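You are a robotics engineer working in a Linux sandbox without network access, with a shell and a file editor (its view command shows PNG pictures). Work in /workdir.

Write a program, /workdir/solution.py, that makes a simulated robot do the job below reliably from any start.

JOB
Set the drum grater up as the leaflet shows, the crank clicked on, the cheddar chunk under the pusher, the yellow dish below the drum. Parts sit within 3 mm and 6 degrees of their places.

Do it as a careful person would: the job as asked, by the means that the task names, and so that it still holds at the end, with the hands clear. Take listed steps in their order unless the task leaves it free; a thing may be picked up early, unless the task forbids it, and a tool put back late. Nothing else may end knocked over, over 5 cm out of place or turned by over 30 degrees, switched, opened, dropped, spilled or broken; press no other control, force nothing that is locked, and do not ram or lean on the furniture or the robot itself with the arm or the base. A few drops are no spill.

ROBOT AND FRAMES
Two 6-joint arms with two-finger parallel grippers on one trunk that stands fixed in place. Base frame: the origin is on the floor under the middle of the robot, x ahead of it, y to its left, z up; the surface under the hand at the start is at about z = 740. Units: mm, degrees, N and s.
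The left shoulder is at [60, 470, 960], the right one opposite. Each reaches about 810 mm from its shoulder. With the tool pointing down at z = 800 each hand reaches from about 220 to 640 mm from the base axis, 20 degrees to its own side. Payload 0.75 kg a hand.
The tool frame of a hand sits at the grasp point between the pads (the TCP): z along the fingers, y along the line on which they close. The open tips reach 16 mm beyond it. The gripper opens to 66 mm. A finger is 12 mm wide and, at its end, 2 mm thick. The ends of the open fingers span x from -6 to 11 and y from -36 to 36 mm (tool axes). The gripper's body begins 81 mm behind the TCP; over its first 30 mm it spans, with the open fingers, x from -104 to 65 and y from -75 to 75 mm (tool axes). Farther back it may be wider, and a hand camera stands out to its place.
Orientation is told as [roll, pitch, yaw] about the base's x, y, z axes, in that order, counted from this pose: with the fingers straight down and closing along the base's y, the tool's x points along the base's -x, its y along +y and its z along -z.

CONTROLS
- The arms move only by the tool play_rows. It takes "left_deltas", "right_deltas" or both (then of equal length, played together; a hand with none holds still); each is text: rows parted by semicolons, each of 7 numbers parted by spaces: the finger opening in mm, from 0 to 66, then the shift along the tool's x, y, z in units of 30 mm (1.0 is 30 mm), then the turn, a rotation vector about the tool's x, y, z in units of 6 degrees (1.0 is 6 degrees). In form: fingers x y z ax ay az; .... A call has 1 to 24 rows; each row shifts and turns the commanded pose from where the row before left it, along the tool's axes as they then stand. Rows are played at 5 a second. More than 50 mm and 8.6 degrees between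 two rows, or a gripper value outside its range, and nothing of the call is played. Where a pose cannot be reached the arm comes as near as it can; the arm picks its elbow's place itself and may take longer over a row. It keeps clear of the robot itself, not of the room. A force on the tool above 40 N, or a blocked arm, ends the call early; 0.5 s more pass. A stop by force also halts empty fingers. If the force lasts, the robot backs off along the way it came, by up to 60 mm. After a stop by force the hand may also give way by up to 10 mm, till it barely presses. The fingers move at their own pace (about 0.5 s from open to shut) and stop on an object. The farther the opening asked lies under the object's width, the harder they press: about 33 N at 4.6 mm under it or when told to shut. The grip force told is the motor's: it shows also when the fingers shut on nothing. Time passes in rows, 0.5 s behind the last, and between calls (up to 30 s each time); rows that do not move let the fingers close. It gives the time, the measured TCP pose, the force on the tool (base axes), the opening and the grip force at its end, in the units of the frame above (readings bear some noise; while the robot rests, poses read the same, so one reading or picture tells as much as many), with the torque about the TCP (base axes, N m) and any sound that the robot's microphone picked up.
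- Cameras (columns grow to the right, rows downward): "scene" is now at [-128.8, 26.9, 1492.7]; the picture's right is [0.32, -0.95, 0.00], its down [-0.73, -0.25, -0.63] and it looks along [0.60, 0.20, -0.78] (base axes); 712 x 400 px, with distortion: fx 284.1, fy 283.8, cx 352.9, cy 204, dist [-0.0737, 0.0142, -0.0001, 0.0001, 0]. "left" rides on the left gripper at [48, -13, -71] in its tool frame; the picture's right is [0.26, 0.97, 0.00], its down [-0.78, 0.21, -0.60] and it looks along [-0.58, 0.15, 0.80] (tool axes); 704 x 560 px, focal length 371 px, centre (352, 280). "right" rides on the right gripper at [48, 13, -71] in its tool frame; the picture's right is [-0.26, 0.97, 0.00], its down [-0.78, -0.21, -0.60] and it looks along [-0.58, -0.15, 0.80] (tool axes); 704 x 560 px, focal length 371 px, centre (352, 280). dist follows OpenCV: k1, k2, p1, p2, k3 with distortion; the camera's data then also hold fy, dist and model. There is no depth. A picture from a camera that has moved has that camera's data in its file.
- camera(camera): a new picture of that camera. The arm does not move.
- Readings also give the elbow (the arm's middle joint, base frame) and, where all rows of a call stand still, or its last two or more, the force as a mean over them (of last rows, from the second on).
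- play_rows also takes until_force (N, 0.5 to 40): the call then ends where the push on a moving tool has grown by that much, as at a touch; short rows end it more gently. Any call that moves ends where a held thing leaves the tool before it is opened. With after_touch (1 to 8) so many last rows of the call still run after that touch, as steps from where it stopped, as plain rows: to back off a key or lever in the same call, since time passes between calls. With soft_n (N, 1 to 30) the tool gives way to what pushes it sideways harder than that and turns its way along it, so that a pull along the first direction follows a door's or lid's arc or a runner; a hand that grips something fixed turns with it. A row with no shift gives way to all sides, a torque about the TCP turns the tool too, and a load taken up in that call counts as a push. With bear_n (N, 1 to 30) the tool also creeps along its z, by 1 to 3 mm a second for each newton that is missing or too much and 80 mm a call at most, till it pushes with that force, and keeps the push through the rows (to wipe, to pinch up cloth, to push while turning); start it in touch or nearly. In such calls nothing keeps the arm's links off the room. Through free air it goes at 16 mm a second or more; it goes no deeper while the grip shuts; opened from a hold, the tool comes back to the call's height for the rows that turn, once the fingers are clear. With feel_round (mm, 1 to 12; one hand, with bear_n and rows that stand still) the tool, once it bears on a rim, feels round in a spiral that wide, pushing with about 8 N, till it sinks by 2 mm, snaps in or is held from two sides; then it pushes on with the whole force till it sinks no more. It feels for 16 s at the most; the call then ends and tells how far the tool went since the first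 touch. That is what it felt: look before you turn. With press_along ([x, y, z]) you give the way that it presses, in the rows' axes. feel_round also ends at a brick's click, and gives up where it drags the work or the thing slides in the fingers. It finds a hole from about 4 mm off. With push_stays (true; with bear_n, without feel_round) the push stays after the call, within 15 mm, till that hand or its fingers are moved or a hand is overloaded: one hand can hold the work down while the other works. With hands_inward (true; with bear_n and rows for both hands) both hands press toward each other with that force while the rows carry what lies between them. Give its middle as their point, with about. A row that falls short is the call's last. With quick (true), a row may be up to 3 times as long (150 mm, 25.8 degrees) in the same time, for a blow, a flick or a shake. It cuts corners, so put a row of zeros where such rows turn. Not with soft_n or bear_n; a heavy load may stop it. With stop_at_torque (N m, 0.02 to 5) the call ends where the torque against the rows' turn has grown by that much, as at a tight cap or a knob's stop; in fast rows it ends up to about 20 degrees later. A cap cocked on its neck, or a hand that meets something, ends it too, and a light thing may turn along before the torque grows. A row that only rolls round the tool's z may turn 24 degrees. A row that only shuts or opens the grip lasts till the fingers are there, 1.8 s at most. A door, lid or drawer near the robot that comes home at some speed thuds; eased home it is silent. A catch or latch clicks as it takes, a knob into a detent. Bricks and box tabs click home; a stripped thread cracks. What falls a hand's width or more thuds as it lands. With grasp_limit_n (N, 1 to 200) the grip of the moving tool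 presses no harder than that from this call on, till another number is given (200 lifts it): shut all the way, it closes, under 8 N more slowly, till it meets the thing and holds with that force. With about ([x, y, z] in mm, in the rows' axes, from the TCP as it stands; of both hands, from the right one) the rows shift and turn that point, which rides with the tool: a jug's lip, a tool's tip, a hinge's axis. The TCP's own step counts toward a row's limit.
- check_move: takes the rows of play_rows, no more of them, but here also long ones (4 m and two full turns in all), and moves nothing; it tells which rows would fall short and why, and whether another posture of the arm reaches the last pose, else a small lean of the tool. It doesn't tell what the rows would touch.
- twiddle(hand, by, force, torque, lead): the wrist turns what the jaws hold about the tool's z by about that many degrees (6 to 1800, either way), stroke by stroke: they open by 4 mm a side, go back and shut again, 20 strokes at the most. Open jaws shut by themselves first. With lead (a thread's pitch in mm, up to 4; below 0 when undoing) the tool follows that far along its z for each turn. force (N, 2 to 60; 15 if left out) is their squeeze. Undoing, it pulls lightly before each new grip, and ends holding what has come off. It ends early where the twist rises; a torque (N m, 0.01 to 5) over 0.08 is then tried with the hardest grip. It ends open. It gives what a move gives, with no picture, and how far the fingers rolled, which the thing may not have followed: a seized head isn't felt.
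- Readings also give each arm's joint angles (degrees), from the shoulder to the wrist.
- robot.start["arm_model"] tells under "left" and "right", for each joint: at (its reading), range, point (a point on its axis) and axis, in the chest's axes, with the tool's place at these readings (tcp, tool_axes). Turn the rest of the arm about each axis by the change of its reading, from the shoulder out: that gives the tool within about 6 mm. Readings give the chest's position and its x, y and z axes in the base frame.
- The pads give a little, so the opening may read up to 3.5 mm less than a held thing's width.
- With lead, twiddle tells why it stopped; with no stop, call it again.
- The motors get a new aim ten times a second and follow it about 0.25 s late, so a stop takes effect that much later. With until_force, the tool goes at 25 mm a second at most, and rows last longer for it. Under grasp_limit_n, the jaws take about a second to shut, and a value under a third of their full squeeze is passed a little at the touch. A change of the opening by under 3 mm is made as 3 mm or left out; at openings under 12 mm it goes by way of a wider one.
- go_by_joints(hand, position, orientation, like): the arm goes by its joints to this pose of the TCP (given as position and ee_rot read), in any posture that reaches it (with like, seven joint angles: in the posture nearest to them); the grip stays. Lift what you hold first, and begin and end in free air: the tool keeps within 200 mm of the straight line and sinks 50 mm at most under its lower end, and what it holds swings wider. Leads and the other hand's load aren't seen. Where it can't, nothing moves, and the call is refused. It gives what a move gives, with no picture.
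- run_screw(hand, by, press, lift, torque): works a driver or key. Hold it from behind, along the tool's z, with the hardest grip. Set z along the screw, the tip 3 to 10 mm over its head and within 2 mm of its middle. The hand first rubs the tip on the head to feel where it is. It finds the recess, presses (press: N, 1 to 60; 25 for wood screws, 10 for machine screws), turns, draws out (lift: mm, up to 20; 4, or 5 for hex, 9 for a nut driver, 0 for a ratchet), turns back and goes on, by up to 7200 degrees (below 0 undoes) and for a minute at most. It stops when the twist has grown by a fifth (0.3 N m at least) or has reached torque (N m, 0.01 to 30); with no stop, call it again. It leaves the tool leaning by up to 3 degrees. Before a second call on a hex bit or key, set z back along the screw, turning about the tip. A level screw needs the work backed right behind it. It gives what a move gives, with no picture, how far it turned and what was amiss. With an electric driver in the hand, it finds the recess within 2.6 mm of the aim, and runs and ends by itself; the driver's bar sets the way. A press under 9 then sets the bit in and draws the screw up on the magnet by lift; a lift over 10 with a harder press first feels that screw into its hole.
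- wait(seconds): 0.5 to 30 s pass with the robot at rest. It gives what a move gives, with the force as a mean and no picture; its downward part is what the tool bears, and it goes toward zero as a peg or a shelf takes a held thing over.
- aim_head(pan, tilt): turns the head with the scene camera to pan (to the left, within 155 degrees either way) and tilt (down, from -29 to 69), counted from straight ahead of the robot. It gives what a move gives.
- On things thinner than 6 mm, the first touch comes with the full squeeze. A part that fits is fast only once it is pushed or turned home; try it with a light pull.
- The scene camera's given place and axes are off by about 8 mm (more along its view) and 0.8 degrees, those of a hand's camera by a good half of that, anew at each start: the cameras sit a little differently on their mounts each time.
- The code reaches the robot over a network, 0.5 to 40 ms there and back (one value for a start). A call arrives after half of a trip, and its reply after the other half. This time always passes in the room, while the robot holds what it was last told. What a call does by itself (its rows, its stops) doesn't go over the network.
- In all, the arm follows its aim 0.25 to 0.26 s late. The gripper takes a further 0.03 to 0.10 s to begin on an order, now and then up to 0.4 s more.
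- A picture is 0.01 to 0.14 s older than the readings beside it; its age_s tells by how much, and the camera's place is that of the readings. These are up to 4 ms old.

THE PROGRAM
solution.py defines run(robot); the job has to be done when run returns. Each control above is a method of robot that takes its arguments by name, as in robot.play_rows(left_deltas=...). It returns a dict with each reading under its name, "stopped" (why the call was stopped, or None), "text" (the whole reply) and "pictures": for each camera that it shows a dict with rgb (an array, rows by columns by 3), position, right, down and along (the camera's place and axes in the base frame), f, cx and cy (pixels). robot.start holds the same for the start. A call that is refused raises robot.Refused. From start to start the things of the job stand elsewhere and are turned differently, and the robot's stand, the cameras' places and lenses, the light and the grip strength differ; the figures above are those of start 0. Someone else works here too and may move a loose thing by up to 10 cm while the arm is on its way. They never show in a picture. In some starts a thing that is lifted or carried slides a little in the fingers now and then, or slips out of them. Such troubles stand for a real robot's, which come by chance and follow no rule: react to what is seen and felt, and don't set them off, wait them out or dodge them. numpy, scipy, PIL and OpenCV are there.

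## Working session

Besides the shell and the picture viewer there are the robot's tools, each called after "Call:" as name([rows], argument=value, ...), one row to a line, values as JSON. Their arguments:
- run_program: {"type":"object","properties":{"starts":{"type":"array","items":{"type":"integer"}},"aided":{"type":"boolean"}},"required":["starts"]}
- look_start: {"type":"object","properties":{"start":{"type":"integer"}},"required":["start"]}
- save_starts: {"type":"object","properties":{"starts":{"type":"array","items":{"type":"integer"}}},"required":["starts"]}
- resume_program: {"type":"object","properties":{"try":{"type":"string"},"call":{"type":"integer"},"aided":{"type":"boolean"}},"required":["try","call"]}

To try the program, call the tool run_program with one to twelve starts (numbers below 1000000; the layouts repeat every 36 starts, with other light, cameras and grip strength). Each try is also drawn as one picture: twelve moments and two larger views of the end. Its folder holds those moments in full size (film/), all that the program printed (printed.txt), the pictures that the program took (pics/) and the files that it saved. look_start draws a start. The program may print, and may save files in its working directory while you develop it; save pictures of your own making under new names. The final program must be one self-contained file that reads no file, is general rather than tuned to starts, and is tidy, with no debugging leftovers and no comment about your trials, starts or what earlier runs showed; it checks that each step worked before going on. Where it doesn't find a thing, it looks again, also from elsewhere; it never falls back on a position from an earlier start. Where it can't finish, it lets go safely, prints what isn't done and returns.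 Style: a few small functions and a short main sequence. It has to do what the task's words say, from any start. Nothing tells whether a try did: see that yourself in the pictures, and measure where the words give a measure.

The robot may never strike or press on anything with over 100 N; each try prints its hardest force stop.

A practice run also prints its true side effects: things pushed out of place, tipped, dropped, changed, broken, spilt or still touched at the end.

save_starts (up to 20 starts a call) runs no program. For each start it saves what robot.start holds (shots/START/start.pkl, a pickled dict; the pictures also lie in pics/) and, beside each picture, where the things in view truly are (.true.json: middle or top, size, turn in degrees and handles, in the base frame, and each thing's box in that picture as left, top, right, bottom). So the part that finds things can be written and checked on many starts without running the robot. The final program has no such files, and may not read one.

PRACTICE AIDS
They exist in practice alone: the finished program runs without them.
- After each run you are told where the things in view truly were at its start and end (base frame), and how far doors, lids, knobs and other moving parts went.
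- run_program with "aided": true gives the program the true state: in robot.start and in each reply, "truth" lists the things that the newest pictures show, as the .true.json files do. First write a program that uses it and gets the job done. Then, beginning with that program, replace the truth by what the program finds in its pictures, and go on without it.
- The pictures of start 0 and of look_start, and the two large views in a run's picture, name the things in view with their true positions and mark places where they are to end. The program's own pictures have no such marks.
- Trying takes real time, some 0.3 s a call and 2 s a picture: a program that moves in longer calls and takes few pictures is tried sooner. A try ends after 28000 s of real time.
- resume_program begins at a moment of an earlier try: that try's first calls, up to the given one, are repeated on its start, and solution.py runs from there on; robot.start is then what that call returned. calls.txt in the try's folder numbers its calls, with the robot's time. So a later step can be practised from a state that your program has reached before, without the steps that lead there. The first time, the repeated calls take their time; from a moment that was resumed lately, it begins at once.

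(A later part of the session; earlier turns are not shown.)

```bash
cd /workdir && cat src/a_*.py src/b_*.py src/c_*.py src/d_*.py
```

```text
"""Assembles the drum grater in the leaflet's order.

The parts are found by fitting their shapes to the pictures. One Kalman filter holds their poses together with the errors
of the arms and cameras, so that every picture also calibrates the robot. Lengths are in mm, angles in degrees.
"""
from contextlib import suppress
from copy import deepcopy
from dataclasses import dataclass, field, replace
from functools import cache, cached_property

import cv2
import numpy as np
from numpy.linalg import inv, norm, solve
from scipy.ndimage import distance_transform_edt
from scipy.spatial import ConvexHull, cKDTree
from scipy.spatial.distance import cdist
from scipy.spatial.transform import Rotation

TABLE = 740.0
OPEN = 66.0
SIDES = {"left": 1, "right": -1}
RANDOM = np.random.default_rng(0)


class Trouble(Exception):
    """A step did not go as planned."""


class Stuck(Trouble):
    """No plan was found for a step."""


# ---------------------------------------------------------------------------------------------------------------- poses

def se3(twist):
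    """Pose from a shift and a rotation vector; like the helpers below, it also takes arrays of them."""
    twist = np.asarray(twist, float)
    flat = twist.reshape(-1, 6)
    poses = np.tile(np.eye(4), (len(flat), 1, 1))
    poses[:, :3, :3] = Rotation.from_rotvec(flat[:, 3:], degrees=True).as_matrix()
    poses[:, :3, 3] = flat[:, :3]
    return poses.reshape(twist.shape[:-1] + (4, 4))


def log6(pose):
    turns = Rotation.from_matrix(pose[..., :3, :3].reshape(-1, 3, 3)).as_rotvec(degrees=True)
    return np.concatenate([pose[..., :3, 3], turns.reshape(pose.shape[:-2] + (3,))], -1)


def shift(x=0, y=0, z=0):
    return se3(np.stack(np.broadcast_arrays(x, y, z, 0, 0, 0), -1))


def turn(x=0, y=0, z=0):
    return se3(np.stack(np.broadcast_arrays(0, 0, 0, x, y, z), -1))


def axes(x, y, z, origin=(0, 0, 0)):
    """Pose with the given axes."""
    pose = shift(*origin)
    pose[:3, :3] = Rotation.from_matrix(np.column_stack([x, y, z])).as_matrix()
    return pose


def placed(pose, points):
    return points @ np.swapaxes(pose[..., :3, :3], -1, -2) + pose[..., None, :3, 3]


def unit(vectors):
    return vectors / (norm(vectors, axis=-1, keepdims=True) + 1e-12)


def grid(xs, ys, zs):
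    return np.stack(np.meshgrid(xs, ys, zs, indexing="ij"), -1).reshape(-1, 3).astype(float)


def adjoint(pose):
    """Carries a small twist out of the pose's frame."""
    rotation = pose[:3, :3]
    return np.block([[rotation, np.cross(np.eye(3), np.radians(pose[:3, 3])) @ rotation], [np.zeros((3, 3)), rotation]])


def between(start, end, shares):
    """Poses at these shares of the straight way from start to end."""
    return start @ se3(np.multiply.outer(shares, log6(inv(start) @ end)))


def apart(a, b):
    """Distance and angle between poses."""
    twist = log6(inv(a) @ b)
    return norm(twist[..., :3], axis=-1), norm(twist[..., 3:], axis=-1)


# ----------------------------------------------------------------------------------------------------------- kinematics

SHOULDERS = {side: shift(60, 470 * sign, 960) for side, sign in SIDES.items()}
LINKS = np.array([shift(), shift(), shift(60, 0, 300) @ turn(y=-90), shift(300), shift(), shift()])
JOINT_AXES = np.eye(6)[[5, 4, 4, 3, 4, 3]]
FLANGE = shift(200) @ turn(y=90)
JOINT_LIMITS = np.array([[-120, -80, 18, -160, 10, -171], [120, 74, 170, 160, 122, 171]])
MOUNTS = {side: axes([0.2558 * s, 0.9667, 0], [-0.7757, 0.2051 * s, -0.5968], [-0.5769, 0.1529 * s, 0.8024],
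                     [48, -12.7 * s, -71]) for side, s in SIDES.items()}


def joint_steps(q):
    """Pose of each link in the one before it."""
    return LINKS @ se3(np.asarray(q)[..., None] * JOINT_AXES)


def link_poses(q):
    """Poses of the six links in the shoulder's frame."""
    poses = joint_steps(q)
    for joint in range(1, 6):
        poses[..., joint, :, :] = poses[..., joint - 1, :, :] @ poses[..., joint, :, :]
    return poses


def forward(q):
    return link_poses(q)[..., 5, :, :] @ FLANGE


def inverse(tool):
    """Joint angles for a tool pose in the shoulder's frame; out of reach, the elbow comes out past its limit."""
    hand = tool @ inv(FLANGE)
    x, y, z = np.moveaxis(hand[..., :3, 3], -1, 0)
    upper, fore = np.hypot(60, 300), 300
    span = np.clip(norm(hand[..., :3, 3], axis=-1), 30, upper + fore - 1e-3)
    waist, rise = np.degrees(np.arctan2(y, x)), np.degrees(np.arctan2(z, np.hypot(x, y)))
    lift = np.degrees(np.arccos((upper ** 2 + span ** 2 - fore ** 2) / (2 * upper * span)))
    pitch = np.degrees(np.arccos((fore ** 2 + span ** 2 - upper ** 2) / (2 * fore * span))) - rise
    shoulder = np.degrees(np.arctan2(300, 60)) - rise - lift
    w = turn(y=-pitch) @ turn(z=-waist) @ hand
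    wrist = np.degrees([np.arctan2(w[..., 1, 0], -w[..., 2, 0]), np.arccos(np.clip(w[..., 0, 0], -1, 1)),
                        np.arctan2(w[..., 0, 1], w[..., 0, 2])])
    return np.stack([waist, shoulder, pitch + 90 - shoulder, *wrist], -1)


def joint_room(q):
    """Degrees left to the nearest joint limit."""
    return np.minimum(q - JOINT_LIMITS[0], JOINT_LIMITS[1] - q).min(-1)


def torques(q, force, point):
    """Torque about each joint from a force at a point that is given in the tool's frame."""
    links = link_poses(q)
    joint_axes = np.einsum("jab,jb->ja", links[:, :3, :3], JOINT_AXES[:, 3:])
    return np.cross(joint_axes, placed(links[5] @ FLANGE, np.array([point])) - links[:, :3, 3]) @ force


def borne(q):
    """What the joints have to be told to bear the hand's weight at these angles."""
    return q + torques(q, [0, 0, 1], [-10, 0, -130]) * [0, 0.0028, 0.0019, 0.0083, 0.0034, 0.012]


# --------------------------------------------------------------------------------------------------------------- shapes

def skin(rings):
    """Triangles that join each ring of corners to the next."""
    a, b = rings, np.roll(rings, -1, 1)
    return np.concatenate([np.stack([a[:-1], b[:-1], b[1:]], 2), np.stack([a[:-1], b[1:], a[1:]], 2)]).reshape(-1, 3, 3)


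def loft(sections, pose=np.eye(4), steps=4):
    """Solid whose sections are rounded boxes: half length, half width, corner radius, height."""
    angle = np.concatenate([np.linspace(quarter, quarter + 1, steps) for quarter in range(4)]) * np.pi / 2
    sx, sy = np.repeat([1, -1, -1, 1], steps), np.repeat([1, 1, -1, -1], steps)
    rings = [np.c_[sx * (x - r) + r * np.cos(angle), sy * (y - r) + r * np.sin(angle), 0 * angle + z]
             for x, y, r, z in sections]
    return skin(placed(pose, np.array(rings)))


def lathe(profile, pose=np.eye(4), steps=9):
    return loft([(r, r, r, z) for r, z in profile], pose, steps)


def block(x, y, r, bottom, top, pose=np.eye(4), steps=4):
    return loft([(0, 0, 0, bottom), (x, y, r, bottom), (x, y, r, top), (0, 0, 0, top)], pose, steps)


class Shape:
    """Coloured solids, with the edges between their faces and points spread over their surface."""

    def __init__(self, *solids):
        faces = np.concatenate([triangles for _, triangles in solids])
        owner = np.repeat(np.arange(len(solids)), [len(triangles) for _, triangles in solids])
        normals = np.cross(faces[:, 1] - faces[:, 0], faces[:, 2] - faces[:, 0])
        keep = norm(normals, axis=1) > 1e-4
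        self.faces, self.normals, self.owner = faces[keep], unit(normals[keep]), owner[keep]
        self.colours = np.array([colour for colour, _ in solids])[self.owner]
        self.corners = np.unique(self.faces.reshape(-1, 3).round(3), axis=0)
        self.centre = (self.corners.min(0) + self.corners.max(0)) / 2
        self.radius = norm(self.corners - self.centre, axis=1).max()

    @cached_property
    def edges(self):
        """Both ends of each edge, the two faces that meet there, and whether they make a crease."""
        sides = {(owner, *face[k], *face[k - 2]): index
                 for index, (owner, face) in enumerate(zip(self.owner, self.faces.round(3).tolist())) for k in range(3)}
        pairs = [(key[1:], (index, sides.get((key[0], *key[4:], *key[1:4]), index))) for key, index in sides.items()]
        ends, faces = np.array([p[0] for p in pairs]).reshape(-1, 2, 3), np.array([p[1] for p in pairs])
        flatness = (self.normals[faces[:, 0]] * self.normals[faces[:, 1]]).sum(1)
        keep = (faces[:, 0] < faces[:, 1]) & (flatness < 0.9999)
        return ends[keep], faces[keep], flatness[keep] < 0.8

    @cached_property
    def surface(self):
        """Points about 3 mm apart, and the face that each lies on."""
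        points, owners = [], []
        for index, face in enumerate(self.faces):
            shares = np.linspace(0, 1, int(norm(face - face[[1, 2, 0]], axis=1).max() / 2.5) + 2)
            u, v = (grid[np.add.outer(shares, shares) <= 1.001] for grid in np.meshgrid(shares, shares))
            points.append(np.c_[u, v, 1 - u - v] @ face)
            owners.append(np.full(len(u), index))
        points, owners = np.concatenate(points), np.concatenate(owners)
        order = RANDOM.permutation(len(points))
        keep = RANDOM.permutation(order[np.unique(np.floor(points[order] / 3), axis=0, return_index=True)[1]])
        return points[keep], owners[keep]


def fingers(gap, margin=0.0):
    """The two fingers in the tool's frame."""
    sections = np.array([(-25, 22, 6.4, 36, -68), (-25, 21.8, 6.4, 30, -50), (-14.4, 15.5, 3.45, 17.6, -20),
                         (-1.7, 8.25, 0, 1.73, 16.2)]) + margin * np.array([-1, 1, -1, 1, 1])
    rings = np.array([[[x1, y0, z], [x1, y1, z], [x0, y1, z], [x0, y0, z]] for x0, x1, y0, y1, z in sections])
    finger = skin(np.concatenate([rings[:1, [0] * 4], rings, rings[-1:, [0] * 4]])) + [0, gap / 2, 0]
    return Shape(("black", finger), ("black", (finger * [1, -1, 1])[:, ::-1]))


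FINGER_BALLS = np.array([(x, y, z, r) for xs, y, z, r in [
    ((0.5, 6), 1, 14.5, 1.8), ((-1, 7), 2.6, 8, 2.8), ((-3, 7), 5.2, 0, 4.2), ((-5, 7.5), 7.8, -10, 5.8),
    ((-7.5, 8.5), 11, -22, 7.8), ((-10, 9), 15, -37, 10.3), ((-13, 11), 19, -55, 13), ((-10, 10), 20, -73, 13)] for x in xs])
PALM_BALLS = np.array([(0, y, -98, 25) for y in (-56, -28, 0, 28, 56)] + [(0, 0, z, 36) for z in (-130, -165, -200)]
                      + [(-78, 0, -122, 35), (-45, 0, -130, 27), (48, -12, -88, 21), (48, 12, -88, 21)], float)
BALL_RADII = np.r_[FINGER_BALLS[:, 3], FINGER_BALLS[:, 3], PALM_BALLS[:, 3], [33] * 6, [45] * 5]


def hand_balls(gap):
    """Centres of balls that fill the hand, in the tool's frame."""
    finger = FINGER_BALLS[:, :3] + np.multiply.outer(gap, [0, 0.5, 0])[..., None, :]
    palm = np.broadcast_to(PALM_BALLS[:, :3], finger.shape[:-2] + (len(PALM_BALLS), 3))
    return np.concatenate([finger, finger * [1, -1, 1], palm], -2)


def arm_balls(q, gap):
    """Centres of balls that fill the hand and the arm, in the shoulder's frame."""
    links = link_poses(q)
    return np.concatenate([placed(links[..., 5, :, :] @ FLANGE, hand_balls(gap)),
                           placed(links[..., 2, :, :], np.outer(np.arange(6), [50, 0, 0])),
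                           placed(links[..., 1, :, :], np.outer(np.arange(1, 6), [0, 0, 58]))], -2)


# ---------------------------------------------------------------------------------------------------------------- parts

SHAPES = {
    "base": Shape(
        ("teal", block(100, 52, 29.8, 0, 15.8, steps=7)),
        ("teal", lathe([(40, 15.8), (40, 19), (36.6, 19), (36.6, 15.8)], shift(-50))),
        ("teal", loft([(22.1, 20.2, 3.6, 15.8), (22.1, 20.2, 3.6, 40), (15.2, 13.2, 0, 40), (15.2, 13.2, 0, 15.8)],
                      shift(40)))),
    "housing": Shape(
        ("teal", lathe([(28.4, -40), (32.9, -40), (32.9, 40), (8.4, 40), (8.4, 36), (28.4, 36), (28.4, -40)],
                       shift(z=55) @ turn(y=90))),
        ("teal", loft([(24.8, 20.8, 2.7, 77), (24.8, 20.8, 2.7, 101), (20.9, 16.8, 0, 101), (20.9, 16.8, 0, 77)])),
        ("teal", loft([(0, 0, 0, 21), (15.3, 13.3, 0, 21), (15.3, 13.3, 0, 0), (20.8, 19, 2.6, 0), (20.8, 19, 2.6, 31)]))),
    "dish": Shape(("yellow", lathe([(0, 0), (32.7, 0), (34.8, 2.2), (43.2, 42), (42.2, 42.8), (41.3, 43), (40.5, 42.7),
                                    (39.9, 41.9), (32.6, 4.5), (0, 4.5)], steps=10))),
    "drum": Shape(
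        ("white", lathe([(25, 14.8), (25, 0), (27.8, 0), (27.8, 14.8), (25, 14.8)])),
        ("steel", lathe([(25, 84.2), (25, 14.8), (27.8, 14.8), (27.8, 84.2)])),
        ("white", lathe([(0, 84.2), (27.9, 84.2), (27.9, 88.8), (26.2, 90.4), (0, 90.4)])),
        ("white", lathe([(7.4, 90.4), (7.4, 95.9), (0, 95.9)], steps=5)),
        ("white", loft([(4.7, 4.7, 0, 95.9), (4.7, 4.7, 0, 109), (3.8, 3.8, 0, 110), (0, 0, 0, 110)]))),
    "crank": Shape(
        ("white", loft([(0, 0, 0, 15), (5.4, 5.4, 0, 15), (5.4, 5.4, 0, 0), (12.1, 12.1, 8, 0), (12.1, 12.1, 8, 18.9),
                        (0, 0, 0, 18.9)], steps=5)),
        ("white", block(36.75, 9.1, 8.5, 0, 9, shift(41.75), steps=5)),
        ("teal", lathe([(8.35, 9), (11.4, 40.3), (8.1, 46), (0, 46)], shift(68.2), steps=6))),
    "cheddar": Shape(("orange", block(18.4, 14.2, 0, 0, 42))),
    "pusher": Shape(("white", block(20.2, 16.05, 0, 0, 56.2)), ("white", block(26, 22, 7.35, 56.2, 66))),
    "column": Shape(("white", loft([(0, 0, 0, 0), (14, 12, 0, 0), (15, 13, 0, 1), (15, 13, 0, 74), (14, 12, 0, 75),
                                    (0, 0, 0, 75)]))),
    "chute": Shape(("clear", loft([(25.55, 21.7, 0, 0), (28.5, 24.5, 3, 0), (28.5, 24.5, 3, 11.8), (24.4, 20.4, 2.7, 11.8),
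                                   (24.4, 20.4, 2.7, 60), (21.2, 17.2, 0, 60), (21.2, 17.2, 0, 12.1),
                                   (25.55, 21.7, 0, 12.1), (25.55, 21.7, 0, 0)]))),
    "leaflet": Shape(("white", block(210, 0.6, 0, 0, 305, shift(z=0.3) @ turn(x=-30))),
                     ("white", block(210, 95, 0, 0, 1, shift(y=98)))),
}


@dataclass
class Pinch:
    """A place to grip: the pads' frame, the width, how far the tips reach beyond, and whether it will do for seating."""
    frame: np.ndarray
    width: float
    tip: float
    cost: float = 0.0
    seats: bool = True


def box_pinches(x, y, heights, tip, cost=0.0, seats=True):
    """Pinches across both widths of a box."""
    return [Pinch(shift(z=z) @ turn(z=angle), width, tip, cost, seats) for z in heights for angle, width in ((90, x), (0, y))]


def round_pinches(frame, width, tip, cost=0.0, seats=True):
    return [Pinch(frame @ turn(z=angle), width, tip, cost, seats) for angle in range(0, 180, 15)]


PINCHES = {
    "base": [Pinch(shift(40, 0, 34) @ turn(z=90), 44.3, 9), Pinch(shift(40, 0, 34), 40.3, 9),
             *(Pinch(shift(-50) @ turn(z=angle) @ shift(0, 38.3, 22), 3.4, 2, 12) for angle in range(0, 360, 15))],
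    "column": box_pinches(30, 26, [18, 37.5, 57], 12) + box_pinches(30, 26, [8, 67], 5, 2, False),
    "housing": box_pinches(49.7, 41.6, [96], 7)[:1] + box_pinches(49.7, 41.6, [93], 9)[1:] + box_pinches(41.7, 38, [10], 8, 1),
    "drum": round_pinches(shift(z=4), 55.6, 6, 1) + [pinch for z in (30, 50, 68)
                                                      for pinch in round_pinches(shift(z=z), 55.6, 9, seats=False)],
    "crank": [Pinch(shift(z=15) @ turn(z=90), 24.2, 6), Pinch(shift(z=12), 24.2, 8),
              *(Pinch(shift(x, y, width / 2) @ turn(x=90), width, 6, cost, False)
                for x, y, width, cost in [(34, 0, 9, 0), (34, -3, 9, 1), (34, 3, 9, 1), (0, -5, 18.9, 1), (0, 5, 18.9, 1)]),
              *round_pinches(shift(68.2, 0, 34), 22, 7, 0.5, False)],
    "cheddar": box_pinches(38, 30, [9, 21, 33], 9),
    "chute": box_pinches(48.9, 40.9, [30, 46], 12),
    "pusher": box_pinches(52, 44, [61], 7) + box_pinches(40.4, 32.1, [22, 42], 10, 0.3),
    "dish": [Pinch(turn(z=angle) @ shift(0, 39.7, 33) @ turn(x=-11.5), 4, 9) for angle in range(0, 360, 20)],
}


def box_turns(height=None):
    """The turns that leave a box as it was; given its height, also those that swap its ends."""
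    turns = turn(z=[0, 180])
    return turns if height is None else np.r_[turns, turns @ shift(z=height) @ turn(x=180)]


SYMMETRIES = {"base": turn(z=[0]), "housing": turn(z=[0]), "crank": turn(z=[0]), "column": box_turns(75),
              "cheddar": box_turns(42), "chute": box_turns(), "pusher": box_turns(), "drum": turn(z=[0, 90, 180, 270]),
              "dish": turn(z=np.arange(0, 360, 20)), "leaflet": turn(z=[0])}
LOOKALIKES = {"housing": turn(z=[0, 180]), "drum": turn(z=np.arange(-42, 48, 6))}


@dataclass
class Seat:
    """Where a part belongs in its host, how far it is guided on its way there, and how much play it then has."""
    host: str
    pose: np.ndarray
    depth: float
    play: tuple
    out: tuple = (0, 0, 1)
    aside: tuple = (0, 0, 0)
    spins: tuple = (0,)

    @property
    def entry(self):
        """The offset from the seat at which the free way ends."""
        return np.multiply(self.out, self.depth + 25) + self.aside


SEATS = {
    "column": Seat("base", shift(40, 0, 16), 24, (0.15, 0.15, 0.2, 0.4, 0.4, 0.4)),
    "housing": Seat("column", shift(z=55), 20, (0.2, 0.2, 0.3, 0.6, 0.6, 0.6)),
    "drum": Seat("housing", shift(-54.4, 0, 55) @ turn(y=90), 76, (0.4, 0.4, 0.8, 0.4, 0.4, 3), out=(-1, 0, 0),
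                 spins=tuple(range(0, 90, 15))),
    "crank": Seat("drum", shift(z=96), 14, (0.3, 0.3, 0.5, 1, 1, 3), spins=(0, 90, 180, 270)),
    "cheddar": Seat("housing", shift(z=83), 18, (1, 1, 0.5, 2, 3, 2)),
    "chute": Seat("housing", shift(z=89), 36, (0.4, 0.4, 0.3, 0.4, 0.4, 1)),
    "pusher": Seat("chute", shift(z=36), 24, (0.6, 0.6, 1, 1.2, 1.2, 1.2)),
    "dish": Seat("base", shift(-50, 0, 15.8), 3.5, (2, 2, 0.5, 1, 1, 3), aside=(-25, 0, 0)),
}


def seat_poses(name, seat):
    """All poses in which a part sits right in its host."""
    return (seat.pose @ turn(z=seat.spins)[:, None] @ SYMMETRIES[name]).reshape(-1, 4, 4)


def stack_on(base):
    """The poses of all parts of the finished grater."""
    poses = {"base": base}
    for name, seat in SEATS.items():
        poses[name] = poses[seat.host] @ seat.pose
    return poses


@cache
def rests_of(name):
    """Poses, centred over the origin, in which a part lies still on a level top; the one on its foot comes first."""
    shape, found = SHAPES[name], []
    corners = shape.corners - shape.surface[0].mean(0)
    for down in np.unique(ConvexHull(corners).equations[:, :3].round(4), axis=0):
        pose = np.eye(4)
        pose[:3, :3] = Rotation.align_vectors([0, 0, -1], down)[0].as_matrix()
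        feet = placed(pose, corners)
        height = -feet[:, 2].min()
        margin = -ConvexHull(feet[feet[:, 2] < 0.3 - height, :2], qhull_options="QJ").equations[:, 2].max()
        centre = placed(pose, shape.centre[None])[0]
        found.append((margin / height + 100 * (down[2] < -0.999), down, shift(-centre[0], -centre[1], -placed(pose, shape.corners)[:, 2].min()) @ pose))
    rests = []
    for steadiness, down, pose in sorted(found, key=lambda entry: -entry[0]):
        if steadiness > 0.09 and all((SYMMETRIES[name][:, :3, :3] @ down @ rest[2, :3]).min() > -0.7 for rest in rests):
            rests.append(pose)
    return np.array(rests)


# --------------------------------------------------------------------------------------------------------------- belief

@dataclass
class Frame:
    parent: str
    slot: slice
    rest: np.ndarray
    error: np.ndarray = field(default_factory=lambda: np.eye(4))


class Belief:
    """A tree of frames that hang from the room, with one covariance over the errors of all of them."""

    def __init__(self):
        self.frames, self.cov = {}, np.zeros((0, 0))

    def put(self, name, parent, pose, sigma):
        """Sets a frame afresh, independent of all others."""
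        if name in self.frames:
            slot = self.frames[name].slot
        else:
            slot = slice(len(self.cov), len(self.cov) + 6)
            self.cov = np.pad(self.cov, (0, 6))
        self.frames[name] = Frame(parent, slot, pose)
        self.cov[slot], self.cov[:, slot] = 0, 0
        self.loosen(name, sigma)

    def loosen(self, name, sigma, axes_of=None):
        """Adds uncertainty to a frame, along its own axes or those of the pose axes_of."""
        slot = self.frames[name].slot
        carry = np.eye(6) if axes_of is None else adjoint(inv(self.pose(name)) @ axes_of)
        self.cov[slot, slot] += carry @ np.diag(np.square(sigma)) @ carry.T

    def fade(self, name, keep, sigma):
        """Forgets part of a frame's error."""
        frame = self.frames[name]
        frame.error = se3(keep * log6(frame.error))
        self.cov[frame.slot] *= keep
        self.cov[:, frame.slot] *= keep
        self.loosen(name, np.multiply(sigma, np.sqrt(1 - keep ** 2)))

    def move(self, name, step):
        """Moves a frame by a step along its own axes."""
        frame, carry = self.frames[name], adjoint(inv(step))
        frame.rest, frame.error = frame.rest @ frame.error @ step, np.eye(4)
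        self.cov[frame.slot] = carry @ self.cov[frame.slot]
        self.cov[:, frame.slot] = self.cov[:, frame.slot] @ carry.T

    def chain(self, name):
        """A frame's pose in the room, and how its twist depends on the errors."""
        pose, jacobian = np.eye(4), np.zeros((6, len(self.cov)))
        while name != "room":
            frame = self.frames[name]
            jacobian[:, frame.slot] = adjoint(inv(pose))
            pose, name = frame.rest @ frame.error @ pose, frame.parent
        return pose, jacobian

    def pose(self, name, seen_from="room"):
        if seen_from != "room":
            return inv(self.pose(seen_from)) @ self.pose(name)
        frame = self.frames.get(name)
        return np.eye(4) if name == "room" else self.pose(frame.parent) @ frame.rest @ frame.error

    def relative(self, name, seen_from):
        """Pose of one frame in another, with its jacobian and covariance."""
        (pose, jacobian), (origin, origin_jacobian) = self.chain(name), self.chain(seen_from)
        jacobian = jacobian - adjoint(inv(pose) @ origin) @ origin_jacobian
        return inv(origin) @ pose, jacobian, jacobian @ self.cov @ jacobian.T

    def attach(self, name, parent):
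        """Hangs a frame from another parent, leaving it where it is."""
        pose, jacobian, _ = self.relative(name, parent)
        slot = self.frames[name].slot
        self.cov[slot] = jacobian @ self.cov
        self.cov[:, slot] = self.cov @ jacobian.T
        self.frames[name] = Frame(parent, slot, pose)

    def fuse(self, jacobian, before, twist, after):
        """Takes in that a relative pose, with covariance before, has been found to be off by twist, with covariance after."""
        gain = solve(before, jacobian @ self.cov).T
        self.cov -= gain @ (before - after) @ gain.T
        self.cov = (self.cov + self.cov.T) / 2
        for frame, step in zip(self.frames.values(), se3((gain @ twist).reshape(-1, 6))):
            frame.error = frame.error @ step

    def hold_to(self, name, seen_from, pose, sigma, axes_of=None):
        """Takes in that a frame lies at this pose in another, to within sigma along its own axes or those of axes_of."""
        now, jacobian, cov = self.relative(name, seen_from)
        carry = np.eye(6) if axes_of is None else adjoint(inv(self.pose(name)) @ axes_of)
        before = cov + carry @ np.diag(np.square(sigma)) @ carry.T
        self.fuse(jacobian, before, log6(inv(now) @ pose), 0 * before)
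```

```bash
cd /workdir && cat src/e_*.py src/f_*.py
```

```text
# --------------------------------------------------------------------------------------------------------------- vision

DIRECTIONS = 8


def edge_layers(normals):
    return np.rint(np.arctan2(normals[..., 1], normals[..., 0]) * DIRECTIONS / np.pi).astype(int) % DIRECTIONS


class Picture:
    """A picture without distortion, and what stood between its camera and the parts."""

    def __init__(self, camera, shot, joints, gaps):
        self.camera, self.joints, self.gaps = camera, joints, gaps
        rgb, self.f, self.centre = shot["rgb"], shot["f"], np.array([shot["cx"], shot["cy"]]) - 0.5
        if "dist" in shot:
            lens = np.array([[self.f, 0, self.centre[0]], [0, shot["fy"], self.centre[1]], [0, 0, 1]])
            self.f, self.centre = 1.5 * self.f, 1.5 * self.centre
            ideal = np.array([[self.f, 0, self.centre[0]], [0, self.f, self.centre[1]], [0, 0, 1]])
            size = (rgb.shape[1] * 3 // 2, rgb.shape[0] * 3 // 2)
            maps = cv2.initUndistortRectifyMap(lens, np.array(shot["dist"]), None, ideal, size, cv2.CV_32FC1)
            rgb = cv2.remap(rgb, *maps, cv2.INTER_CUBIC)
        self.rgb, self.size = rgb, np.array(rgb.shape[1::-1])

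    @cached_property
    def tones(self):
        """Brightness and two colour differences, all logarithmic."""
        logs = np.log(cv2.GaussianBlur(self.rgb.astype(np.float32), (0, 0), 0.7) + 25)
        return cv2.transform(logs, np.array([[1 / 3, 1 / 3, 1 / 3], [1, 0, -1], [-0.58, 1.16, -0.58]]))

    @cached_property
    def edge_maps(self):
        """How clearly an edge of each direction passes near each pixel, with a narrow and a wide tolerance."""
        gx, gy = (cv2.Sobel(self.tones, cv2.CV_32F, *order, scale=1 / 8) for order in ((1, 0), (0, 1)))
        xx, xy, yy = (cv2.transform(a * b, np.ones((1, 3))) for a, b in ((gx, gx), (gx, gy), (gy, gy)))
        angles = np.arange(DIRECTIONS) * np.pi / DIRECTIONS
        slopes = [np.sqrt(np.abs(xx * c * c + 2 * xy * c * s + yy * s * s))
                  for c, s in zip(np.cos(angles).tolist(), np.sin(angles).tolist())]
        edges = [np.maximum(slope - 1.5 * slopes[k - DIRECTIONS // 2] - 0.008, 0) for k, slope in enumerate(slopes)]
        edges = [edge / (edge + 0.02) for edge in edges]
        return [np.array([cv2.GaussianBlur(cv2.dilate(edge, np.ones((size, size))), (0, 0), blur) for edge in edges])
                for size, blur in ((1, 1), (5, 2.5))]

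    def project(self, points):
        return points[..., :2] / np.maximum(points[..., 2:], 5) * self.f + self.centre

    def covers(self, points):
        pixels = self.project(points)
        return (points[..., 2] > 20) & (pixels > 4).all(-1) & (pixels < self.size - 5).all(-1)

    def edge_pixels(self, view, points, directions):
        """Where edge points fall in the picture, and the edges' normals there."""
        pixels = self.project(placed(view, points))
        along = unit(self.project(placed(view, points + 0.1 * directions)) - pixels)
        return pixels, along[..., ::-1] * [-1, 1]

    def index(self, layers, pixels):
        """Where pixels lie in a flattened stack of maps of the picture's size."""
        return np.clip(np.rint(pixels), 0, self.size - 1).astype(int) @ [1, self.size[0]] + layers * self.size.prod()

    def read(self, maps, layers, pixels):
        return maps.reshape(-1, *maps.shape[3:])[self.index(layers, pixels)]

    def edge_support(self, views, points, directions, wide):
        pixels, normals = self.edge_pixels(views, points, directions)
        return self.read(self.edge_maps[wide], edge_layers(normals), pixels)

    def nearest_edges(self, pixels, normals, reach):
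        """Offset along each normal to the edge that suits best, and how clear that edge is."""
        steps = np.arange(-np.ceil(reach) - 1.5, np.ceil(reach) + 1.6, 0.5)
        lines = pixels[:, None] + normals[:, None] * steps[:, None]
        beside = (normals[:, ::-1] * [-1.5, 1.5])[:, None]
        tones = sum(cv2.remap(self.tones, (lines + k * beside).astype(np.float32), None, cv2.INTER_LINEAR,
                              borderMode=cv2.BORDER_REPLICATE) for k in (-1, 0, 1)) / 3
        slope = norm(tones[:, 3:] - tones[:, :-3], axis=2)
        before, here, after, offsets = slope[:, :-2], slope[:, 1:-1], slope[:, 2:], steps[2:-3] + 0.25
        merit = (here > before) * (here >= after) * here / (here + 0.06) * np.exp(-2 * (offsets / reach) ** 2)
        best = np.arange(len(pixels)), merit.argmax(1)
        nudge = 0.25 * (before - after)[best] / np.minimum((before - 2 * here + after)[best], -1e-6)
        return offsets[best[1]] + np.clip(nudge, -0.5, 0.5), np.clip((here[best] - 0.02) / 0.06, 0, 1) * (merit[best] > 0)


def behind_faces(points, faces):
    """Which points lie behind any of the triangles, all in the camera's frame."""
    normals = np.cross(faces[:, 1] - faces[:, 0], faces[:, 2] - faces[:, 0])
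    depths = (normals * faces[:, 0]).sum(1)
    faces, normals, depths = (a[depths < 0].astype(np.float32) for a in (faces, normals, depths))
    nearer = (points - unit(points)).astype(np.float32)
    covered = nearer @ normals.T < depths
    for k in range(3):
        covered &= nearer @ np.cross(faces[:, k - 1], faces[:, k]).T <= 0
    return covered.any(1)


def behind_balls(points, centres, radii):
    along = unit(points) @ centres.T
    return ((along > 0) & (along < norm(points, axis=1)[:, None]) & ((centres ** 2).sum(1) - along ** 2 < radii ** 2)).any(1)


def outline(shape, view, count, creases=True):
    """About count points on the edges that a camera sees of a shape at the pose view, and the edges' directions."""
    ends, faces, crease = shape.edges
    front = (shape.normals * (inv(view)[:3, 3] - shape.faces[:, 0])).sum(1) > 0
    ends = ends[(front[faces].sum(1) == 1) | (creases & crease & front[faces].any(1))]
    rays = unit(placed(view, ends))
    lengths = norm(rays[:, 1] - rays[:, 0], axis=1) + 1e-9
    marks = (np.arange(count) + 0.5) / count * lengths.sum()
    index = np.searchsorted(lengths.cumsum(), marks)
    spans = ends[index, 1] - ends[index, 0]
    points = ends[index, 1] - spans * ((lengths.cumsum()[index] - marks) / lengths[index])[:, None]
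    seen = ~behind_faces(placed(view, points), placed(view, shape.faces))
    return points[seen], unit(spans[seen])


def pixel_jacobian(picture, view, points, normals):
    """How far edge points move along their normals with a twist of their shape."""
    seen = placed(view, points)
    pull = np.c_[normals, -(normals * seen[:, :2]).sum(1) / seen[:, 2]] * picture.f / seen[:, 2:] @ view[:3, :3]
    return np.c_[pull, np.radians(np.cross(points, pull))]


def search_twist(score, cov, count=1500):
    """The twist with the best score among those that the covariance allows, by ever narrower sampling."""
    root, mean, spread = np.linalg.cholesky(cov), np.zeros(6), 1.3 * np.eye(6)
    for stage in range(7):
        draws = mean + RANDOM.standard_normal((count if stage == 0 else 400, 6)) @ spread.T
        merit = 60 * score(se3(draws @ root.T), stage < 4) - 0.5 * (draws ** 2).sum(1)
        best = draws[np.argsort(-merit)[:20]]
        mean = best[:1 if stage < 2 else 5].mean(0)
        spread = np.linalg.cholesky(0.7 * np.cov(best.T) + 0.05 * spread @ spread.T)
    return root @ mean


def fit_edges(picture, view, points, directions, cov, twist):
    """Refines a twist till the edge points lie on edges; gives it, its covariance and the share of points that do."""
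    scale = picture.f / np.median(placed(view, points)[:, 2])
    slack = np.hypot(0.45, 0.22 * scale)
    for reach in (3 + 3 * slack, 2 + 2 * slack, 1.5 + 1.5 * slack):
        now = view @ se3(twist)
        pixels, normals = picture.edge_pixels(now, points, directions)
        offsets, clarity = picture.nearest_edges(pixels, normals, reach)
        jacobian, step = pixel_jacobian(picture, now, points, normals), np.zeros(6)
        for _ in range(4):
            misses = offsets - jacobian @ step
            weighted = jacobian.T * clarity / (1 + (misses / (0.3 * reach)) ** 2) / (slack ** 2 * max(len(points) / 14, 4))
            after = inv(weighted @ jacobian + inv(cov))
            step = after @ (weighted @ offsets - solve(cov, twist))
        twist = twist + step
    return twist, after, np.mean(np.sqrt(clarity) * (np.abs(offsets - jacobian @ step) < 1.8 * slack))


# ---------------------------------------------------------------------------------------------------------------- world

WOBBLE = np.array([0.35, 0.35, 0.35, 0.12, 0.12, 0.12])
MODEL_ERROR = np.diag(np.square([0.12, 0.12, 0.12, 0.2, 0.2, 0.2]))
PADS = shift(3, 0, 8)
UP = np.array([0, 0, 40.0])
ON_TABLE = np.array([1e3, 1e3, 0.2, 0.2, 0.2, 1e3])


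class World(Belief):
    """The belief about the arms, the cameras and the parts, and how pictures correct it.

    Fixtures are points on all other things; till these have been seen, a lid over the table stands in for them.
    """

    def __init__(self):
        super().__init__()
        self.joints, self.gaps, self.parts, self.margins = {}, {}, [], None
        self.fixtures = np.r_[grid(np.arange(220, 680, 15), np.arange(-500, 700, 15), TABLE + 125),
                              grid(680, np.arange(-500, 700, 15), TABLE + np.arange(0, 280, 15))]
        self.put("scene camera", "room", np.eye(4), [5, 5, 9, 0.6, 0.6, 0.6])
        for side in SIDES:
            self.put(f"{side} 0", "room", SHOULDERS[side], [4, 4, 4, 0.4, 0.4, 0.4])
            for joint, sigma in enumerate((0.5, 0.6, 0.7, 2.7, 2.7, 2.7)):
                self.put(f"{side} {joint + 1}", f"{side} {joint}", np.eye(4), sigma * JOINT_AXES[joint])
            self.put(side, f"{side} 6", FLANGE, WOBBLE)
            self.put(f"{side} camera", side, MOUNTS[side], [3, 3, 5.5, 0.3, 0.3, 0.3])

    def set_arms(self, joints, gaps):
        for side, q in joints.items():
            travel = norm(q - self.joints.get(side, q))
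            self.fade(side, np.exp(-travel / 12), WOBBLE)
            for joint, step in enumerate(joint_steps(q)):
                self.frames[f"{side} {joint + 1}"].rest = step
        self.joints, self.gaps = {**self.joints, **joints}, {**self.gaps, **gaps}

    def replay(self, pictures):
        """Goes through earlier pictures with the arms set as they then were."""
        now = self.joints, self.gaps
        for picture in pictures:
            self.set_arms(picture.joints, picture.gaps)
            yield picture
        self.set_arms(*now)

    def offsets(self, side):
        """True joint angles less their readings."""
        return (log6(np.array([self.frames[f"{side} {joint + 1}"].error for joint in range(6)])) * JOINT_AXES).sum(1)

    def joints_for(self, side, tool):
        """What the joints read when the tool truly is at this pose."""
        return inverse(inv(self.pose(f"{side} 0")) @ tool @ inv(self.frames[side].error)) - self.offsets(side)

    def tool_at(self, side, q):
        return self.pose(f"{side} 0") @ forward(q + self.offsets(side)) @ self.frames[side].error

    def balls(self, side, q=None, gap=None):
        q, gap = self.joints[side] if q is None else q, self.gaps[side] if gap is None else gap
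        return placed(self.pose(f"{side} 0"), arm_balls(q + self.offsets(side), gap))

    def held_by(self, side):
        return next((name for name in self.parts if self.frames[name].parent == side), None)

    def add_part(self, name, pose, sigma):
        self.put(name, "room", pose, sigma)
        self.parts = [part for part in SHAPES if part in self.parts or part == name]

    def forget(self, name):
        """Drops a part, and those that sat on it, from what is known."""
        self.parts = [part for part in self.parts if part not in self.borne_by(name)]

    def adopt(self, trial):
        vars(self).update(vars(trial))

    def borne_by(self, name):
        """A part and all that sit on it."""
        return [name] + [part for child in self.parts if self.frames[child].parent == name for part in self.borne_by(child)]

    @property
    def loose(self):
        return [name for name in SEATS if name in self.parts and self.frames[name].parent == "room"]

    @property
    def undone(self):
        return [name for name in SEATS if not self.sits(name)]

    def nearest_seat(self, name):
        """A part's seat, in the one of its like turns that the part is nearest to; the drum may have any turn."""
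        seat, now = SEATS[name], self.pose(name, SEATS[name].host)
        poses = seat.pose @ turn(z=np.arange(0, 360, 0.5)) if name == "drum" else seat_poses(name, seat)
        return replace(seat, pose=poses[apart(now, poses)[1].argmin()])

    def sits(self, name):
        seat = SEATS[name]
        if name not in self.parts or self.frames[name].parent != seat.host:
            return False
        offset = (self.pose(name, seat.host) - seat.pose)[:3, 3]
        return abs(offset @ seat.out) < 2.5 and norm(offset) < 3.5

    def way_out(self, name):
        """The shift that frees a part from the table or from its seat."""
        if self.frames[name].parent == "room":
            return UP * (name != "base")
        seat = SEATS[name]
        return self.pose(seat.host)[:3, :3] @ seat.out * (seat.depth + 15)

    def points(self, name, count):
        return placed(self.pose(name), SHAPES[name].surface[0][:count])

    def sight(self, side, points):
        return unit(points.mean(0) - self.pose(f"{side} camera")[:3, 3])

    def tool_for(self, side, pose):
        """Where a tool is when the part that it holds is at this pose."""
        return pose @ self.pose(side, self.held_by(side))

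    def take(self, name, side, grasp):
        """The shut fingers have centred the part between their pads."""
        pads = self.pose(side) @ PADS
        self.attach(name, side)
        self.loosen(name, [0.7, 3, 0.7, 2, 1.5, 2], pads)
        self.hold_to(name, side, inv(grasp.pose), [1e3, 0.4, 1e3, 1, 1e3, 1], pads)
        pivot = shift(*pads[:3, 3])
        local = self.pose("room", name) @ pivot
        self.move(name, local @ turn(z=0.7 * grasp.skew) @ inv(local))
        self.loosen(name, [0, 0, 0, 0, 0, 0.45 * grasp.skew], pivot)

    def seat(self, name, seat):
        self.put(name, seat.host, seat.pose, seat.play)

    def shake(self):
        """Allows for what a hand's work on the grater may have shifted."""
        self.loosen("base", [0.7, 0.7, 0, 0, 0, 0.4])
        for name in self.parts:
            if self.frames[name].parent in SHAPES:
                self.fade(name, 0.6, SEATS[name].play)

    def set_down(self, name):
        """The part has been let go on the table and has settled in its nearest rest."""
        self.attach(name, "room")
        self.loosen(name, [2, 2, 2, 2, 2, 2], shift(*placed(self.pose(name), SHAPES[name].centre[None])[0]))
        self.stand(name)

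    def stand(self, name):
        pose, shape = self.pose(name), SHAPES[name]
        ups = (rests_of(name)[:, None] @ SYMMETRIES[name])[..., 2, :3].reshape(-1, 3)
        up = pose[:3, :3] @ ups[np.argmax(ups @ pose[2, :3])]
        if name == "drum" and abs(pose[2, 2]) < 0.7:
            up = unit([0, 0, 1] - pose[2, 2] * pose[:3, 2])
        centre = shift(*placed(pose, shape.centre[None])[0])
        level = centre @ turn(*np.degrees(np.cross(up, [0, 0, 1]))) @ inv(centre) @ pose
        level[2, 3] += TABLE - placed(level, shape.corners)[:, 2].min()
        self.hold_to(name, "room", level, ON_TABLE * (4 if name == "crank" else 1), centre)

    def unhidden(self, points, camera, but=None, eye=None):
        """Which points, given in the camera's frame, nothing hides from it; eye is its pose if that is to be another."""
        room = inv(self.pose(camera) if eye is None else eye)
        faces, hidden, bulky = [], np.zeros(len(points), bool), BALL_RADII > 12
        for side in SIDES:
            own = camera.startswith(side)
            faces.append(placed(self.pose(side, camera) if own else room @ self.pose(side), fingers(self.gaps[side], 1.5).faces))
            if not own:
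                hidden |= behind_balls(points, placed(room, self.balls(side)[bulky]), BALL_RADII[bulky] + 6)
        for name in self.parts:
            shape, view = SHAPES[name], room @ self.pose(name)
            in_line = norm(np.cross(unit(points), placed(view, shape.centre[None])), axis=1) < shape.radius
            if name not in (but, "chute") and in_line.any():
                faces.append(placed(view, shape.faces))
        return ~hidden & ~behind_faces(points, np.concatenate(faces))

    def edges_in(self, picture, name, view, count):
        """Points on the edges that a picture should show of a part at the pose view; of one in its seat, few will do."""
        points, directions = outline(SHAPES[name], view, count * (6 if self.frames[name].parent in SHAPES else 1))
        seen = placed(view, points)
        keep = np.flatnonzero(picture.covers(seen) & self.unhidden(seen, picture.camera, name))
        if len(keep) and np.ptp(picture.project(seen[keep]), axis=0).max() < 20:
            keep = keep[:0]
        return points[keep], directions[keep]

    def track(self, name, picture, least=0.4):
        """Fits a part to a picture and learns from a good fit; gives the fit's quality, or None if little of it shows."""
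        view, jacobian, cov = self.relative(name, picture.camera)
        cov, twist = cov + MODEL_ERROR, np.zeros(6)
        points, directions = self.edges_in(picture, name, view, 160)
        if len(points) < 30:
            return None
        points, directions = (values[::len(points) // 160 + 1] for values in (points, directions))
        pull = pixel_jacobian(picture, view, points, picture.edge_pixels(view, points, directions)[1])
        if np.mean((pull @ cov * pull).sum(1)) > 2 ** 2:
            twist = search_twist(lambda steps, wide: picture.edge_support(view @ steps, points, directions, wide).mean(1), cov)
        points, directions = self.edges_in(picture, name, view @ se3(twist), 400)
        if len(points) < 70:
            return None
        twist, after, quality = fit_edges(picture, view, points, directions, cov, twist)
        if quality >= least:
            self.fuse(jacobian, cov, twist, after)
        return quality

    def best_turn(self, name, pictures):
        """Turns a part to the one of its look-alike poses whose edges the pictures show best; gives the lead it has."""
        turns, votes = LOOKALIKES[name], 0
        for picture in self.replay(pictures):
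            views = self.pose(name, picture.camera) @ turns
            seen = [self.edges_in(picture, name, view, 600) for view in views]
            votes += np.array([(picture.edge_support(view, *edges, False) - 0.25).sum() for view, edges in zip(views, seen)])
        self.move(name, turns[votes.argmax()])
        return votes.max() - np.median(votes)

    def calibrate_mount(self, side, picture):
        """Learns where a hand's camera sits from the outline of the fingers."""
        view, jacobian, cov = self.relative(side, picture.camera)
        cov = cov + np.diag(np.square([0.5, 0.5, 0.5, 0.3, 0.3, 0.3]))
        points, directions = outline(fingers(self.gaps[side]), view, 700, creases=False)
        keep = (points[:, 2] > -42) & picture.covers(placed(view, points))
        points, directions = points[keep], directions[keep]
        black = cv2.erode(picture.rgb.max(2), np.ones((9, 9)))[None] < 70

        def score(steps, wide):
            support = picture.edge_support(view @ steps, points[::3], directions[::3], wide)
            return (support * picture.read(black, 0, picture.project(placed(view @ steps, points[::3])))).mean(1)

        twist, after, quality = fit_edges(picture, view, points, directions, cov, search_twist(score, cov, 8000))
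        if quality > 0.3:
            self.fuse(jacobian, cov, twist, after)
        return quality
```

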